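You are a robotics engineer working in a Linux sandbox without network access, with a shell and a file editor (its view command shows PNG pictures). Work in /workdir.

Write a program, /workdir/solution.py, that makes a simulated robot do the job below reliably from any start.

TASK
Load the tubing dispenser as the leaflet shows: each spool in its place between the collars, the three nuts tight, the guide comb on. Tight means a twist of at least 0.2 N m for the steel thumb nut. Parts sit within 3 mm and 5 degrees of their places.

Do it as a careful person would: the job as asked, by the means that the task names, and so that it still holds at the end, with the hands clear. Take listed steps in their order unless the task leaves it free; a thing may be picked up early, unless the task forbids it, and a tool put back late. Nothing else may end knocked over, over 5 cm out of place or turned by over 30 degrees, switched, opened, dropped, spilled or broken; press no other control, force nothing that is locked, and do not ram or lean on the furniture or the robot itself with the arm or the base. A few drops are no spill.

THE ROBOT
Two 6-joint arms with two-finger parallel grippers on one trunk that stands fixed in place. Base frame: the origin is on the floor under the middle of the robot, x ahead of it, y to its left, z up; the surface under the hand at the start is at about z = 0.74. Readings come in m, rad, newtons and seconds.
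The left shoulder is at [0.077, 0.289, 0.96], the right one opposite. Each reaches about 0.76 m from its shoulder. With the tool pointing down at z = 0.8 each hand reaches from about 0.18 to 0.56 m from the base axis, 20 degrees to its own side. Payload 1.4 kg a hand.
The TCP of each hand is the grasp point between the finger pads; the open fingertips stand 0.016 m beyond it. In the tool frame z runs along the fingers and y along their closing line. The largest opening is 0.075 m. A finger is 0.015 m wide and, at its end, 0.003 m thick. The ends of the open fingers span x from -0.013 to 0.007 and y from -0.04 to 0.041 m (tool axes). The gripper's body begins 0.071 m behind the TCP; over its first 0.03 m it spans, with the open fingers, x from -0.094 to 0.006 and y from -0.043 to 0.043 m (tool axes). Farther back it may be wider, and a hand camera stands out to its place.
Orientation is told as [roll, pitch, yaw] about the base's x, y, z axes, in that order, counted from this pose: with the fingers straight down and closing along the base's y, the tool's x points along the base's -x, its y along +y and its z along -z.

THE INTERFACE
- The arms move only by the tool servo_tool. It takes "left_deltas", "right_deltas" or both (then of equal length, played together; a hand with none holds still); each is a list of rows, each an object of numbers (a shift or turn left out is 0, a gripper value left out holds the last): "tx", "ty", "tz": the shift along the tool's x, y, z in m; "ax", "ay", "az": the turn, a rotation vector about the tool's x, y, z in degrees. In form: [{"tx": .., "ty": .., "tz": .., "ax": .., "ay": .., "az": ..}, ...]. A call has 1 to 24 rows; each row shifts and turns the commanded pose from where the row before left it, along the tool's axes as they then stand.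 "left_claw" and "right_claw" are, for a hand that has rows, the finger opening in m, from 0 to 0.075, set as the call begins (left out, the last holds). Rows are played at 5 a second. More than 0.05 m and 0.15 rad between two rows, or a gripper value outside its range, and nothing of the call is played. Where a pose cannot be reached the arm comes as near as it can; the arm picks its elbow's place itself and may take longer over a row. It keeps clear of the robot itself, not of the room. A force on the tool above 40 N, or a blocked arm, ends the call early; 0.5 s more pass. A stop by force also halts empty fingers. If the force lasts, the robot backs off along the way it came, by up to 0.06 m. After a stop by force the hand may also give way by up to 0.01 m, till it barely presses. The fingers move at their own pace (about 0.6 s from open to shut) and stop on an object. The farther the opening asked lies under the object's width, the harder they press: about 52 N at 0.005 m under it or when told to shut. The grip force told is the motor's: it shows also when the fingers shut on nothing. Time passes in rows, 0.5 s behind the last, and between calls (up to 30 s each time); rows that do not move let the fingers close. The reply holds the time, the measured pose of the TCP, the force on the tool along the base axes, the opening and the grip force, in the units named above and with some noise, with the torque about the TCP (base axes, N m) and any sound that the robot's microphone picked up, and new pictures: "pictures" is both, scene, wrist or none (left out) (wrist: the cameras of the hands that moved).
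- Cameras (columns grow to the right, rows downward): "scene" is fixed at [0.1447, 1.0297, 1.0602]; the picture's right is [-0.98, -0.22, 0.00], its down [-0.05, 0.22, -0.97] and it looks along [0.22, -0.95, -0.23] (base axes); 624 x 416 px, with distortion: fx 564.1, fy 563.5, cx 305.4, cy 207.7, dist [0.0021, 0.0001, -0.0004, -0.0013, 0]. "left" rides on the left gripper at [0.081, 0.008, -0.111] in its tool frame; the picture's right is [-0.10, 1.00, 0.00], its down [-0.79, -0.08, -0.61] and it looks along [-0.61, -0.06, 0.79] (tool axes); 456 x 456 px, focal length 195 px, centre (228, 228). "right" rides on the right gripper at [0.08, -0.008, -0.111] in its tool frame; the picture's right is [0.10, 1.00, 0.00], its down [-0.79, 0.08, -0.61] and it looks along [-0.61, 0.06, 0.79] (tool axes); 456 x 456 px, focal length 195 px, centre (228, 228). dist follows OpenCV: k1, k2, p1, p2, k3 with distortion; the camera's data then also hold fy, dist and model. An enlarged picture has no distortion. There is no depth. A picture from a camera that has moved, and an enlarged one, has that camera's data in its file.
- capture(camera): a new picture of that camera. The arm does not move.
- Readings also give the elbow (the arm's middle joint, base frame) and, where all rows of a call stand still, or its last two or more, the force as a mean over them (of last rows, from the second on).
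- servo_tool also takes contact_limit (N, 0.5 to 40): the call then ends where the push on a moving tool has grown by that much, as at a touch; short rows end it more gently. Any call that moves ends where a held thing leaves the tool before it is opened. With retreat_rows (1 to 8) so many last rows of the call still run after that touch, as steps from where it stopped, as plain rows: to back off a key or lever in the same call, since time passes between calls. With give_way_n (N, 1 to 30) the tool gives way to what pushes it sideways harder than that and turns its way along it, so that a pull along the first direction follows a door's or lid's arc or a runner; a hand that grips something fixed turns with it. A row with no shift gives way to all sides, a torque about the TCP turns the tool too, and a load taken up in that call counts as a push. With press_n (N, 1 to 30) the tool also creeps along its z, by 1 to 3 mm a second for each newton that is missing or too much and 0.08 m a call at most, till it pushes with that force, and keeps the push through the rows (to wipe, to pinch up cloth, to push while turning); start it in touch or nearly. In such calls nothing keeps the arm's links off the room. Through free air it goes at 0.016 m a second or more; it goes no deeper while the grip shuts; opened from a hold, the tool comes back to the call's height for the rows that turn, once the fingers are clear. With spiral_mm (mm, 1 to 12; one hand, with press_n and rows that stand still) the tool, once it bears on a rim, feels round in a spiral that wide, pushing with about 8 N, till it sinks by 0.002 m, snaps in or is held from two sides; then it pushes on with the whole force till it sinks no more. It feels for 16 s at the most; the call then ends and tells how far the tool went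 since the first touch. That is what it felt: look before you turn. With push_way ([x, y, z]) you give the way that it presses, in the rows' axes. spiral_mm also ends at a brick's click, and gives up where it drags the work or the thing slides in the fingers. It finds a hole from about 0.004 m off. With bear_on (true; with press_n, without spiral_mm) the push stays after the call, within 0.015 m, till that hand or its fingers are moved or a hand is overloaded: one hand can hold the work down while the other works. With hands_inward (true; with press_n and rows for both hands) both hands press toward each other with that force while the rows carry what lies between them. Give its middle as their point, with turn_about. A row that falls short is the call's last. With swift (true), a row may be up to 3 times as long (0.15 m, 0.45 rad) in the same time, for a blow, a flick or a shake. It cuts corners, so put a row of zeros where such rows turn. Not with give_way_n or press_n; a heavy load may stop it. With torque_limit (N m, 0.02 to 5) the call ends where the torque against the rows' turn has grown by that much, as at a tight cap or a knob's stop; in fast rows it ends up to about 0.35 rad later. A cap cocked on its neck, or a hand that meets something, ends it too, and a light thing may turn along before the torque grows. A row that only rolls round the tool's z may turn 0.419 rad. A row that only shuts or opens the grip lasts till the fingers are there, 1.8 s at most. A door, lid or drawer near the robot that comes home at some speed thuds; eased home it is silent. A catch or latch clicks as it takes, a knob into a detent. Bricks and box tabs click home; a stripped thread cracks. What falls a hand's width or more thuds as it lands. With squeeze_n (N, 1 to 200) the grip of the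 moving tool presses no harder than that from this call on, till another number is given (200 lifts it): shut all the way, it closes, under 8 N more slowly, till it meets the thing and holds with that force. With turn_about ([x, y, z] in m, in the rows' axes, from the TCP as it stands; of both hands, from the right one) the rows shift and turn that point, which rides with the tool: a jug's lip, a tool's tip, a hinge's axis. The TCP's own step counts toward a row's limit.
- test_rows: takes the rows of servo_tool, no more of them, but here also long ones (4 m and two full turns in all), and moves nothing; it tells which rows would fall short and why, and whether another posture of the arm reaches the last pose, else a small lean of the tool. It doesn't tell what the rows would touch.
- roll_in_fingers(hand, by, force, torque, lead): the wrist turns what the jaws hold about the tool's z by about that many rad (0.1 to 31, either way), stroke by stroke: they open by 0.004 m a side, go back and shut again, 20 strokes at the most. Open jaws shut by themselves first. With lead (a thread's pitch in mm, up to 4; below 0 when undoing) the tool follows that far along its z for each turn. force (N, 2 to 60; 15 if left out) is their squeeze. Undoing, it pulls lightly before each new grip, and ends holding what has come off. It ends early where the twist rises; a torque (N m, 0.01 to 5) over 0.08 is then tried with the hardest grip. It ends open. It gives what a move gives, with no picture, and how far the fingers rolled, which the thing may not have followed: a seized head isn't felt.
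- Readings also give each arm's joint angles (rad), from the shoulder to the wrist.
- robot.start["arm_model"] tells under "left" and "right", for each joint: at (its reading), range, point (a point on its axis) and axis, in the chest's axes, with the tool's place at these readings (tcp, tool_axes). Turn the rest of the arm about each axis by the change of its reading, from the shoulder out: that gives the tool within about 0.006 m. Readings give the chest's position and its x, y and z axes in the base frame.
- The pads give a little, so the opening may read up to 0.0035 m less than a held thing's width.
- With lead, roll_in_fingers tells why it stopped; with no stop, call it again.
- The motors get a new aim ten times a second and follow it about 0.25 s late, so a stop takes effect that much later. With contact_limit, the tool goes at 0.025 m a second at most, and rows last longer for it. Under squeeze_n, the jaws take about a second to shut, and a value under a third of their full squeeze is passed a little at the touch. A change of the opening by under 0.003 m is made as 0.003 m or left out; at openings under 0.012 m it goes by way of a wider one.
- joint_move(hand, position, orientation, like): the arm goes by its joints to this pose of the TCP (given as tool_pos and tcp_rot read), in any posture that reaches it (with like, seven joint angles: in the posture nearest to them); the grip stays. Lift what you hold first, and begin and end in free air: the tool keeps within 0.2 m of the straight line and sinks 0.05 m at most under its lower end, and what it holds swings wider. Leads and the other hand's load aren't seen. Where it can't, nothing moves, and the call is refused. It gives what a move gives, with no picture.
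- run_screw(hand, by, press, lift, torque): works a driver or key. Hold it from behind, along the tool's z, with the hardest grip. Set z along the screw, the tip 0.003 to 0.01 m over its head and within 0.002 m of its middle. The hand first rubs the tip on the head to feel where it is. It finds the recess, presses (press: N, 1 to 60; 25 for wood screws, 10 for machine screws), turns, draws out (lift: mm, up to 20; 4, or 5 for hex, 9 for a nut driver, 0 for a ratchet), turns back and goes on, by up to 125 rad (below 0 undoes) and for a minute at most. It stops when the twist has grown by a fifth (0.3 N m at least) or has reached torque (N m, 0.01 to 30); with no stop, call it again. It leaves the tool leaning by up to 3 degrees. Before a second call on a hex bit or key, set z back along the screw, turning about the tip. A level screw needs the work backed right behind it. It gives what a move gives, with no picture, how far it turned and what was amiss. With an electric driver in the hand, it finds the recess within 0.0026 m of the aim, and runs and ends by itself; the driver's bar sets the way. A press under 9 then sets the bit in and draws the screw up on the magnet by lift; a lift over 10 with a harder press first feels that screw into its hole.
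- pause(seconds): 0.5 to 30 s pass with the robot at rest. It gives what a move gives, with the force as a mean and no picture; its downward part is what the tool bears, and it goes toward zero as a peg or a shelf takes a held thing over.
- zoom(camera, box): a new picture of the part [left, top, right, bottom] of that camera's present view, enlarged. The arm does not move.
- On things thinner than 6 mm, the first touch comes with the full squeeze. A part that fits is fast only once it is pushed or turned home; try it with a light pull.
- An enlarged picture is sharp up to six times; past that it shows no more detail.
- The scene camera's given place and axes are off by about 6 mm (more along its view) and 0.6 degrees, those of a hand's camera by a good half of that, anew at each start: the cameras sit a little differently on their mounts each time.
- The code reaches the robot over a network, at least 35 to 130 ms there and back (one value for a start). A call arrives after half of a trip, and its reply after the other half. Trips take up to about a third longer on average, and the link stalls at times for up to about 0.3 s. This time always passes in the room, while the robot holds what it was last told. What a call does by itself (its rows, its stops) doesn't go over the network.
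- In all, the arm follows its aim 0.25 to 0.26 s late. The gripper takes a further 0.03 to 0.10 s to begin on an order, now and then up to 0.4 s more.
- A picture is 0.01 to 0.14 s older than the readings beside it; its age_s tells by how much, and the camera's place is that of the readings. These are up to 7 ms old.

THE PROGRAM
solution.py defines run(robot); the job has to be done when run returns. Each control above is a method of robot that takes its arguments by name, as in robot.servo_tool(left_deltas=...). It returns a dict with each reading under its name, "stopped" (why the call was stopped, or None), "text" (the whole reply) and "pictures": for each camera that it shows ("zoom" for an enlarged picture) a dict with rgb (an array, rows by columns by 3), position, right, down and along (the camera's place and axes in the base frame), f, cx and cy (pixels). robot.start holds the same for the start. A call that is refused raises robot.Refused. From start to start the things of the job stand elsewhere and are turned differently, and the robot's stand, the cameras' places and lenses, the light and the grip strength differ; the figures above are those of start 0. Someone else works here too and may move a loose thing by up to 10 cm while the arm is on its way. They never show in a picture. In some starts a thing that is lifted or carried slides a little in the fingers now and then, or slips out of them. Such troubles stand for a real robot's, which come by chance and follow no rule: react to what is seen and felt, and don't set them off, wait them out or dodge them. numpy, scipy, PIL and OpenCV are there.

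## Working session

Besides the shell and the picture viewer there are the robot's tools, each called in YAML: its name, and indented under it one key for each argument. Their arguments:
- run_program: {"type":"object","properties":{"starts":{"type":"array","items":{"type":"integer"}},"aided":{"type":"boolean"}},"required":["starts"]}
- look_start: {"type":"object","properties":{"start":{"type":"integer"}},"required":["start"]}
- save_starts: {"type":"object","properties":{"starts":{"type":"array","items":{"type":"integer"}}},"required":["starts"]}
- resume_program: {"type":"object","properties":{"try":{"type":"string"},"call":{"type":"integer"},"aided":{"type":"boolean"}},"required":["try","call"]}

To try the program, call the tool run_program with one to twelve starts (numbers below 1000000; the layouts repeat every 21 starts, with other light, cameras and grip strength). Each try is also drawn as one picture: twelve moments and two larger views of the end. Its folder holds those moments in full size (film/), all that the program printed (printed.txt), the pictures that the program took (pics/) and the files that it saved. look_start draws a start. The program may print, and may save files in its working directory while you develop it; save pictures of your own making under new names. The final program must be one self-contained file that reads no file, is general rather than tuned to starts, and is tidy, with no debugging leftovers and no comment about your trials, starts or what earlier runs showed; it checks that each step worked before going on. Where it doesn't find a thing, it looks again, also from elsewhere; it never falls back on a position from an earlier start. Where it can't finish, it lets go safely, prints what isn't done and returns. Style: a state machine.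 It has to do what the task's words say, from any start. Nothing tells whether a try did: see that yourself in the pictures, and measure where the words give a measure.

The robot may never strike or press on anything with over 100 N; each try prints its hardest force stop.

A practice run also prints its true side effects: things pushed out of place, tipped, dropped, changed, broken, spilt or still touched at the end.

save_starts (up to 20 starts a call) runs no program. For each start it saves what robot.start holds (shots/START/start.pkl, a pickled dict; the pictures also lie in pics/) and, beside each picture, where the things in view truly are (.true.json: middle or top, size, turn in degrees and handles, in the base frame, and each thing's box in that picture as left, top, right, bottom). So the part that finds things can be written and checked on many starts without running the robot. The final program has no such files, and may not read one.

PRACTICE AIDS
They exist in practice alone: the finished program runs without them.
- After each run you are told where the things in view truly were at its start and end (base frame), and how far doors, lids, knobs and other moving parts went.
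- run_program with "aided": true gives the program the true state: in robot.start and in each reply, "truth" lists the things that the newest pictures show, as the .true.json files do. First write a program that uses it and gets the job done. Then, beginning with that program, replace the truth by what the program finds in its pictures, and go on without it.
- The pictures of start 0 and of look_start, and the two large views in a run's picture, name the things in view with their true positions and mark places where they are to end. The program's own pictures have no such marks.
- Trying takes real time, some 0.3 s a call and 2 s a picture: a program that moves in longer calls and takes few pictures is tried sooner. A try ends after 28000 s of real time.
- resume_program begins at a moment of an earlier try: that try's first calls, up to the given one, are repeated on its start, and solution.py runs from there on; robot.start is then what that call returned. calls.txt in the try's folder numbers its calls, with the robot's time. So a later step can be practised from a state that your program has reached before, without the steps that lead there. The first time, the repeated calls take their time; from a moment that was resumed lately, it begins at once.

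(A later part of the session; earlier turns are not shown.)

View /workdir/tmp/scenes0.png

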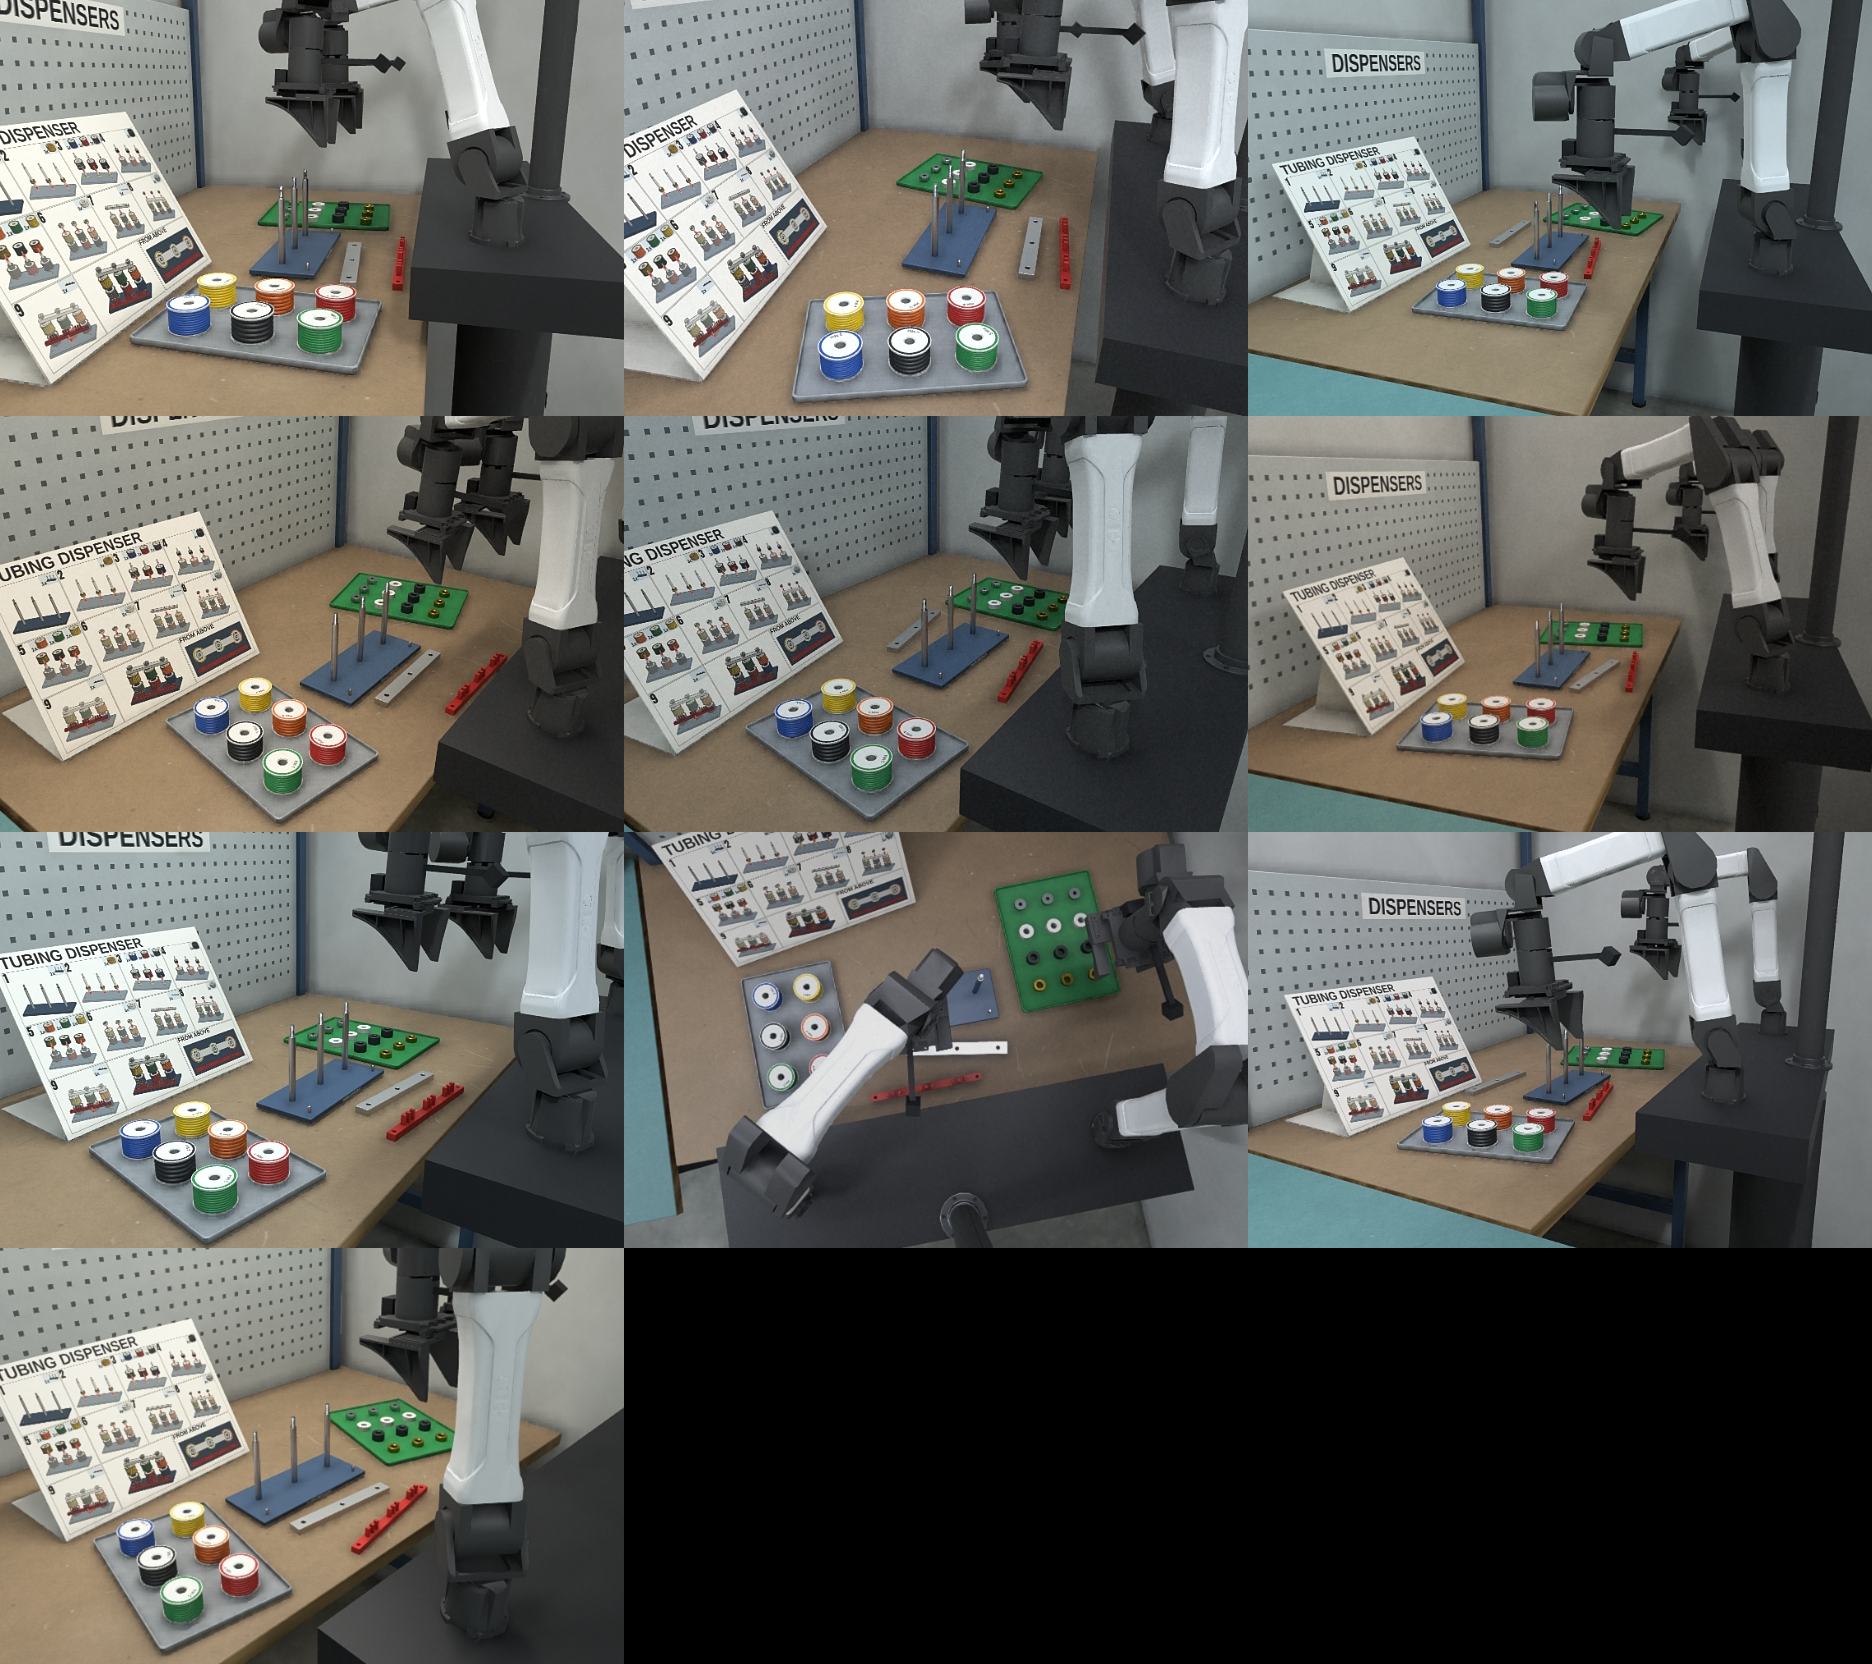

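View /workdir/tmp/scenes1.png

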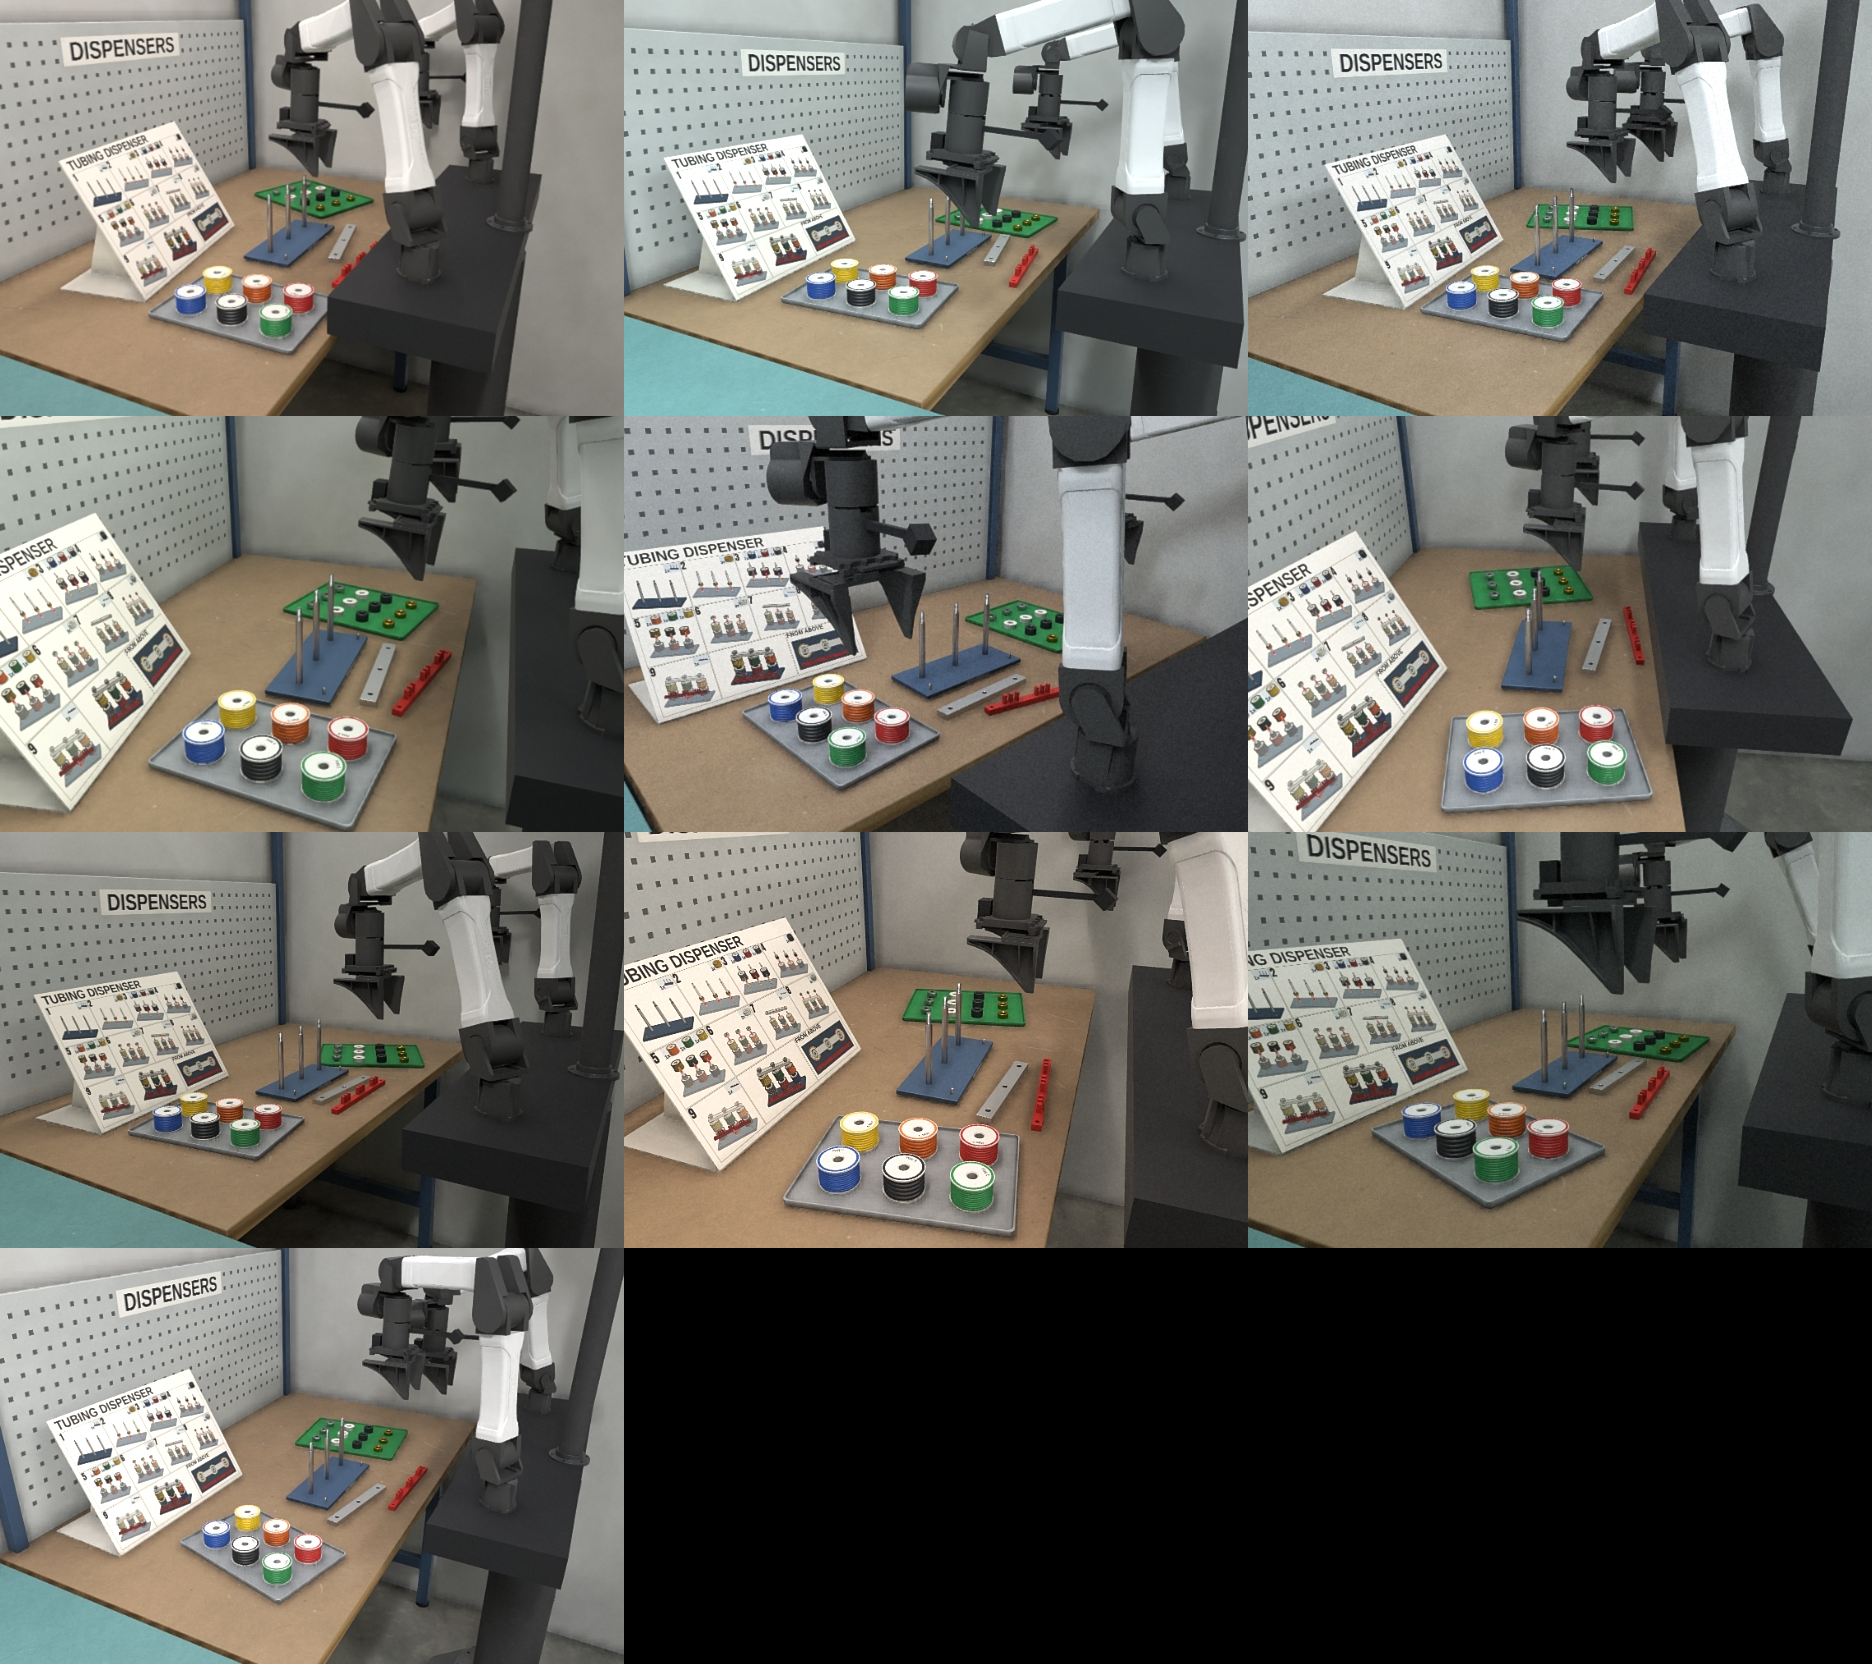

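```bash
cd /workdir; python3 - <<'EOF'
import json
for s in range(20):
    T={}
    for c in ['scene','left','right']:
        for t in json.load(open(f'shots/{s}/pics/000_{c}.true.json'))['things']:
            T[(t['name'],tuple(t['centre']))]=t
    print(s, len(T), sorted(set(k[0] for k in T))  if s==0 else '')
    for k,t in T.items():
        if t['name'] in('top bar','red tubing spool','blue tubing spool') or not any(w in t['name'] for w in ('collar','spacer','spool')):
            print('   ',t['name'],t['centre'],t['yaw'],t['size'])
    b=[t['centre'][:2] for k,t in T.items() if 'brass' in t['name']]
    w=[t['centre'][:2] for k,t in T.items() if 'white' in t['name']]
    print('    brass',b,'white',w)
EOF
```

```text
0 16 ['black spacer', 'black tubing spool', 'blue tubing spool', 'brass foot collar', 'green tubing spool', 'orange tubing spool', 'red tubing spool', 'top bar', 'white brake collar', 'yellow tubing spool']
    red tubing spool [0.265, 0.333, 0.762] 177.0 [0.056, 0.056, 0.036]
    blue tubing spool [0.445, 0.413, 0.762] 17.0 [0.056, 0.056, 0.036]
    top bar [0.276, 0.112, 0.746] 95.0 [0.216, 0.026, 0.012]
    brass [[0.287, -0.171], [0.291, -0.232], [0.295, -0.294]] white [[0.41, -0.162], [0.415, -0.224], [0.419, -0.286]]
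1 16 
    red tubing spool [0.347, 0.3, 0.762] -156.0 [0.056, 0.056, 0.036]
    blue tubing spool [0.472, 0.451, 0.762] 44.0 [0.056, 0.056, 0.036]
    top bar [0.285, 0.059, 0.746] -86.0 [0.216, 0.026, 0.012]
    brass [[0.385, -0.141], [0.376, -0.202], [0.367, -0.264]] white [[0.508, -0.159], [0.499, -0.22], [0.49, -0.282]]
2 16 
    red tubing spool [0.446, 0.266, 0.762] -176.0 [0.056, 0.056, 0.036]
    blue tubing spool [0.616, 0.365, 0.762] 24.0 [0.056, 0.056, 0.036]
    top bar [0.676, -0.074, 0.746] 89.0 [0.216, 0.026, 0.012]
    tube guide comb [0.424, 0.042, 0.755] -81.0 [0.24, 0.016, 0.03]
    steel thumb nut [0.584, -0.258, 0.751] -101.0 [0.026, 0.026, 0.015]
    brass [[0.401, -0.223], [0.389, -0.284], [0.378, -0.345]] white [[0.523, -0.246], [0.511, -0.307], [0.5, -0.368]]
3 16 
    red tubing spool [0.335, 0.425, 0.762] 170.0 [0.056, 0.056, 0.036]
    blue tubing spool [0.524, 0.48, 0.762] 10.0 [0.056, 0.056, 0.036]
    top bar [0.34, 0.153, 0.746] -89.0 [0.216, 0.026, 0.012]
    brass [[0.421, -0.114], [0.436, -0.174], [0.451, -0.234]] white [[0.542, -0.084], [0.557, -0.145], [0.571, -0.205]]
4 16 
    red tubing spool [0.311, 0.311, 0.762] 173.0 [0.056, 0.056, 0.036]
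    blue tubing spool [0.497, 0.376, 0.762] 13.0 [0.056, 0.056, 0.036]
    top bar [0.559, -0.027, 0.746] -80.0 [0.216, 0.026, 0.012]
    brass [[0.359, -0.244], [0.359, -0.306], [0.359, -0.368]] white [[0.483, -0.244], [0.483, -0.306], [0.483, -0.368]]
5 16 
    red tubing spool [0.458, 0.312, 0.762] -170.0 [0.056, 0.056, 0.036]
    blue tubing spool [0.616, 0.429, 0.762] 30.0 [0.056, 0.056, 0.036]
    top bar [0.42, 0.043, 0.746] 78.0 [0.216, 0.026, 0.012]
    brass [[0.416, -0.252], [0.426, -0.313], [0.437, -0.374]] white [[0.538, -0.231], [0.548, -0.292], [0.559, -0.353]]
6 16 
    red tubing spool [0.389, 0.404, 0.762] 169.0 [0.056, 0.056, 0.036]
    blue tubing spool [0.579, 0.458, 0.762] 9.0 [0.056, 0.056, 0.036]
    top bar [0.364, 0.06, 0.746] -98.0 [0.216, 0.026, 0.012]
    brass [[0.463, -0.094], [0.462, -0.156], [0.46, -0.218]] white [[0.587, -0.097], [0.586, -0.159], [0.584, -0.221]]
7 16 
    red tubing spool [0.284, 0.228, 0.762] -178.0 [0.056, 0.056, 0.036]
    blue tubing spool [0.457, 0.322, 0.762] 22.0 [0.056, 0.056, 0.036]
    top bar [0.274, -0.056, 0.746] -99.0 [0.216, 0.026, 0.012]
    brass [[0.377, -0.26], [0.379, -0.322], [0.38, -0.383]] white [[0.501, -0.257], [0.503, -0.319], [0.504, -0.381]]
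8 16 
    red tubing spool [0.401, 0.304, 0.762] -166.0 [0.056, 0.056, 0.036]
    blue tubing spool [0.55, 0.432, 0.762] 34.0 [0.056, 0.056, 0.036]
    top bar [0.658, 0.07, 0.746] 86.0 [0.216, 0.026, 0.012]
    brass [[0.389, -0.282], [0.407, -0.341], [0.424, -0.401]] white [[0.508, -0.247], [0.526, -0.307], [0.543, -0.366]]
9 16 
    red tubing spool [0.384, 0.371, 0.762] 171.0 [0.056, 0.056, 0.036]
    blue tubing spool [0.571, 0.431, 0.762] 11.0 [0.056, 0.056, 0.036]
    top bar [0.422, 0.114, 0.746] -95.0 [0.216, 0.026, 0.012]
    brass [[0.498, -0.128], [0.478, -0.187], [0.459, -0.246]] white [[0.616, -0.168], [0.596, -0.227], [0.576, -0.285]]
10 16 
    red tubing spool [0.278, 0.295, 0.762] -180.0 [0.056, 0.056, 0.036]
    blue tubing spool [0.454, 0.383, 0.762] 20.0 [0.056, 0.056, 0.036]
    top bar [0.319, -0.029, 0.746] 101.0 [0.216, 0.026, 0.012]
    brass [[0.465, -0.223], [0.442, -0.28], [0.419, -0.338]] white [[0.58, -0.268], [0.557, -0.326], [0.535, -0.383]]
11 16 
    red tubing spool [0.46, 0.297, 0.762] -175.0 [0.056, 0.056, 0.036]
    blue tubing spool [0.628, 0.399, 0.762] 25.0 [0.056, 0.056, 0.036]
    top bar [0.425, -0.023, 0.746] -80.0 [0.216, 0.026, 0.012]
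    brass [[0.437, -0.207], [0.431, -0.269], [0.425, -0.33]] white [[0.561, -0.219], [0.555, -0.281], [0.548, -0.343]]
12 16 
    red tubing spool [0.359, 0.284, 0.762] -177.0 [0.056, 0.056, 0.036]
    blue tubing spool [0.53, 0.382, 0.762] 23.0 [0.056, 0.056, 0.036]
    top bar [0.346, 0.059, 0.746] -88.0 [0.216, 0.026, 0.012]
    brass [[0.457, -0.225], [0.478, -0.283], [0.499, -0.341]] white [[0.574, -0.183], [0.595, -0.241], [0.615, -0.299]]
13 16 
    red tubing spool [0.368, 0.299, 0.762] 175.0 [0.056, 0.056, 0.036]
    blue tubing spool [0.551, 0.372, 0.762] 15.0 [0.056, 0.056, 0.036]
    top bar [0.372, 0.067, 0.746] -88.0 [0.216, 0.026, 0.012]
    brass [[0.398, -0.138], [0.384, -0.198], [0.371, -0.259]] white [[0.519, -0.165], [0.505, -0.226], [0.492, -0.286]]
14 16 
    red tubing spool [0.418, 0.323, 0.762] -176.0 [0.056, 0.056, 0.036]
    blue tubing spool [0.588, 0.422, 0.762] 24.0 [0.056, 0.056, 0.036]
    top bar [0.416, 0.112, 0.746] 92.0 [0.216, 0.026, 0.012]
    brass [[0.504, -0.204], [0.506, -0.266], [0.508, -0.328]] white [[0.628, -0.2], [0.63, -0.262], [0.632, -0.324]]
15 16 
    red tubing spool [0.262, 0.359, 0.762] -169.0 [0.056, 0.056, 0.036]
    blue tubing spool [0.418, 0.478, 0.762] 31.0 [0.056, 0.056, 0.036]
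    top bar [0.263, 0.073, 0.746] 82.0 [0.216, 0.026, 0.012]
    brass [[0.342, -0.181], [0.36, -0.24], [0.378, -0.299]] white [[0.46, -0.145], [0.479, -0.204], [0.497, -0.263]]
16 16 
    red tubing spool [0.5, 0.292, 0.762] -173.0 [0.056, 0.056, 0.036]
    blue tubing spool [0.664, 0.4, 0.762] 27.0 [0.056, 0.056, 0.036]
    top bar [0.47, 0.024, 0.746] -96.0 [0.216, 0.026, 0.012]
    brass [[0.437, -0.273], [0.464, -0.329], [0.491, -0.384]] white [[0.548, -0.219], [0.575, -0.274], [0.602, -0.33]]
17 16 
    red tubing spool [0.354, 0.273, 0.762] -171.0 [0.056, 0.056, 0.036]
    blue tubing spool [0.515, 0.387, 0.762] 29.0 [0.056, 0.056, 0.036]
    top bar [0.36, 0.073, 0.746] -96.0 [0.216, 0.026, 0.012]
    brass [[0.439, -0.273], [0.453, -0.334], [0.467, -0.394]] white [[0.56, -0.246], [0.574, -0.307], [0.588, -0.367]]
18 16 
    red tubing spool [0.415, 0.348, 0.762] 159.0 [0.056, 0.056, 0.036]
    blue tubing spool [0.611, 0.368, 0.762] -1.0 [0.056, 0.056, 0.036]
    top bar [0.431, -0.002, 0.746] -95.0 [0.216, 0.026, 0.012]
    brass [[0.393, -0.199], [0.386, -0.26], [0.379, -0.322]] white [[0.516, -0.212], [0.509, -0.274], [0.502, -0.336]]
19 16 
    red tubing spool [0.382, 0.483, 0.762] 166.0 [0.056, 0.056, 0.036]
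    blue tubing spool [0.574, 0.526, 0.762] 6.0 [0.056, 0.056, 0.036]
    top bar [0.373, 0.242, 0.746] -100.0 [0.216, 0.026, 0.012]
    brass [[0.442, -0.069], [0.449, -0.131], [0.456, -0.192]] white [[0.565, -0.056], [0.572, -0.117], [0.579, -0.179]]
```

```bash
cd /workdir; cat > solution.py <<'EOF'
import numpy as np, time
from scipy.spatial.transform import Rotation as Rot
R0 = np.diag([-1., 1., -1.])
def pose(r, h):
    return np.array(r[h+'_tool_pos']), Rot.from_euler('xyz', r[h+'_tcp_rot']).as_matrix() @ R0
def show(tag, r, h):
    print(tag, r['clock'], r[h+'_tool_pos'], r[h+'_tcp_rot'], r[h+'_force'], r[h+'_moment'], r[h+'_joint angles'], r[h+'_opening'], r['stopped'])
def run(robot):
    t0=time.time()
    r = robot.start
    h='right'
    show('start', r, h)
    for i in range(3):
        r = robot.servo_tool(right_deltas=[{}]); show('zero', r, h)
    print(r['text'])
    for ax in ('tx','ty','tz'):
        for s in (1,-1):
            for i in range(8):
                r = robot.servo_tool(right_deltas=[{ax: s*0.001}]); show(f'{ax}{s}', r, h)
    for ax in ('tx','ty','tz'):
        for s in (1,-1):
            r = robot.servo_tool(right_deltas=[{ax: s*0.01}]*3); show(f'big {ax}{s}', r, h)
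            r = robot.pause(seconds=0.5); show('  pause', r, h)
            r = robot.pause(seconds=2); show('  pause', r, h)
    for ax in ('ax','ay','az'):
        for s in (1,-1):
            for i in range(5):
                r = robot.servo_tool(right_deltas=[{ax: s*0.5}]); show(f'{ax}{s}', r, h)
    print(time.time()-t0)
    r = robot.test_rows(right_deltas=[{'tx': -0.5}])
    print(r)
EOF
```

```text
(no output)
```

run_program:
  starts: [0]

```text
start 0: the program ran to its end; ended at 99 s after 100 calls; force stops 0; side effects: none; picture: runs/003_start0/film.png
truly, at the start (base frame, m): brass foot collar middle [0.287, -0.171, 0.75], turned -86.0 degrees; brass foot collar middle [0.291, -0.232, 0.75], turned -86.0 degrees; brass foot collar middle [0.295, -0.294, 0.75], turned -86.0 degrees; black tubing spool middle [0.357, 0.417, 0.762], turned -23.0 degrees; red tubing spool middle [0.265, 0.333, 0.762], turned 177.0 degrees; blue tubing spool middle [0.445, 0.413, 0.762], turned 17.0 degrees; black spacer middle [0.349, -0.166, 0.753], turned -86.0 degrees; black spacer middle [0.353, -0.228, 0.753], turned -86.0 degrees; black spacer middle [0.357, -0.29, 0.753], turned -86.0 degrees; yellow tubing spool middle [0.441, 0.325, 0.762], turned -103.0 degrees; green tubing spool middle [0.269, 0.421, 0.762], turned -63.0 degrees; orange tubing spool middle [0.353, 0.329, 0.762], turned -143.0 degrees; white brake collar middle [0.41, -0.162, 0.75], turned -86.0 degrees; white brake collar middle [0.415, -0.224, 0.75], turned -86.0 degrees; white brake collar middle [0.419, -0.286, 0.75], turned -86.0 degrees; top bar middle [0.276, 0.112, 0.746], turned 95.0 degrees
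truly, at the end (base frame, m): brass foot collar middle [0.287, -0.171, 0.75], turned -86.0 degrees; brass foot collar middle [0.291, -0.232, 0.75], turned -86.0 degrees; brass foot collar middle [0.295, -0.294, 0.75], turned -86.0 degrees; black tubing spool middle [0.357, 0.417, 0.762], turned -23.0 degrees; red tubing spool middle [0.265, 0.333, 0.762], turned 177.0 degrees; blue tubing spool middle [0.445, 0.413, 0.762], turned 17.0 degrees; black spacer middle [0.349, -0.166, 0.753], turned -86.0 degrees; black spacer middle [0.353, -0.228, 0.753], turned -86.0 degrees; black spacer middle [0.357, -0.29, 0.753], turned -86.0 degrees; yellow tubing spool middle [0.441, 0.325, 0.762], turned -103.0 degrees; green tubing spool middle [0.269, 0.421, 0.762], turned -63.0 degrees; orange tubing spool middle [0.353, 0.329, 0.762], turned -143.0 degrees; white brake collar middle [0.41, -0.162, 0.75], turned -86.0 degrees; white brake collar middle [0.415, -0.224, 0.75], turned -86.0 degrees; white brake collar middle [0.419, -0.286, 0.75], turned -86.0 degrees; top bar middle [0.276, 0.112, 0.746], turned 95.0 degrees

ay-1 87.5 [0.3062, -0.1353, 0.9679] [0.015, 0.01, 0.005] [0.0, 1.1, 0.7] [-0.01, 0.0, 0.02] [0.508, 0.237, 0.0, 1.609, 1.297, 1.552, 0.503] 0.075 None
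ay-1 88.3 [0.3064, -0.1354, 0.9676] [0.015, 0.009, 0.005] [0.7, 0.6, 0.3] [0.01, 0.02, 0.01] [0.508, 0.236, 0.0, 1.611, 1.293, 1.553, 0.503] 0.075 None
ay-1 89.1 [0.3056, -0.1359, 0.9657] [0.015, 0.007, 0.005] [1.7, 1.3, 0.5] [-0.04, 0.02, 0.01] [0.508, 0.232, 0.0, 1.623, 1.286, 1.553, 0.503] 0.075 None
ay-1 90.0 [0.3054, -0.1361, 0.9651] [0.011, 0.0, 0.007] [2.2, 1.0, 1.8] [-0.02, 0.05, 0.0] [0.511, 0.227, 0.0, 1.63, 1.279, 1.562, 0.504] 0.075 None
az1 90.8 [0.3053, -0.1362, 0.9652] [0.011, 0.002, 0.003] [2.0, 0.9, 0.7] [0.0, 0.03, 0.0] [0.511, 0.229, 0.0, 1.63, 1.279, 1.56, 0.506] 0.075 None
az1 91.7 [0.3055, -0.1365, 0.9651] [0.01, 0.002, -0.004] [0.8, 0.4, 0.6] [-0.01, 0.05, 0.01] [0.508, 0.229, 0.0, 1.63, 1.281, 1.56, 0.513] 0.075 None
az1 92.5 [0.3055, -0.136, 0.9651] [0.011, 0.002, -0.014] [1.4, 0.5, 0.2] [0.01, 0.03, 0.01] [0.51, 0.227, 0.0, 1.63, 1.279, 1.56, 0.522] 0.075 None
az1 93.3 [0.3056, -0.1355, 0.9652] [0.01, 0.002, -0.023] [1.5, 0.7, 0.4] [0.02, 0.03, 0.01] [0.51, 0.227, 0.0, 1.63, 1.279, 1.56, 0.531] 0.075 None
az1 94.2 [0.3054, -0.1352, 0.9653] [0.011, 0.002, -0.032] [0.8, -0.3, 0.1] [0.0, 0.03, 0.01] [0.51, 0.227, 0.0, 1.63, 1.281, 1.56, 0.541] 0.075 None
az-1 95.0 [0.3051, -0.135, 0.9652] [0.01, 0.002, -0.03] [0.5, 0.9, 0.1] [0.0, 0.02, -0.02] [0.51, 0.227, 0.0, 1.63, 1.281, 1.56, 0.539] 0.075 None
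az-1 95.9 [0.3047, -0.1348, 0.9652] [0.011, 0.002, -0.026] [2.5, 0.4, 0.5] [-0.02, 0.03, -0.03] [0.511, 0.227, 0.0, 1.632, 1.279, 1.56, 0.538] 0.075 None
az-1 96.7 [0.3046, -0.135, 0.9656] [0.011, 0.0, -0.024] [1.8, 0.8, 1.1] [0.04, 0.05, -0.02] [0.511, 0.223, 0.0, 1.634, 1.279, 1.56, 0.536] 0.075 None
az-1 97.6 [0.3044, -0.1351, 0.9655] [0.01, 0.001, -0.017] [1.7, 0.1, 0.2] [0.02, 0.04, -0.05] [0.511, 0.223, 0.0, 1.634, 1.279, 1.56, 0.529] 0.075 None
az-1 98.4 [0.3043, -0.1359, 0.9654] [0.01, 0.0, -0.005] [1.0, 0.7, 0.1] [0.02, 0.02, -0.06] [0.511, 0.223, 0.0, 1.634, 1.279, 1.56, 0.517] 0.075 None
58.500619649887085
{'stopped': None, 'text': 'right hand would fall short: row 1 (row 1: joint 4 at its end (1 is at the shoulder); short by 0.37 m and 0.0 rad; no clear posture reaches the last pose from here)', 'right hand would fall short': 'row 1 (row 1: joint 4 at its end (1 is at the shoulder); short by 0.37 m and 0.0 rad; no clear posture reaches the last pose from here)', 'pictures': {}}
```

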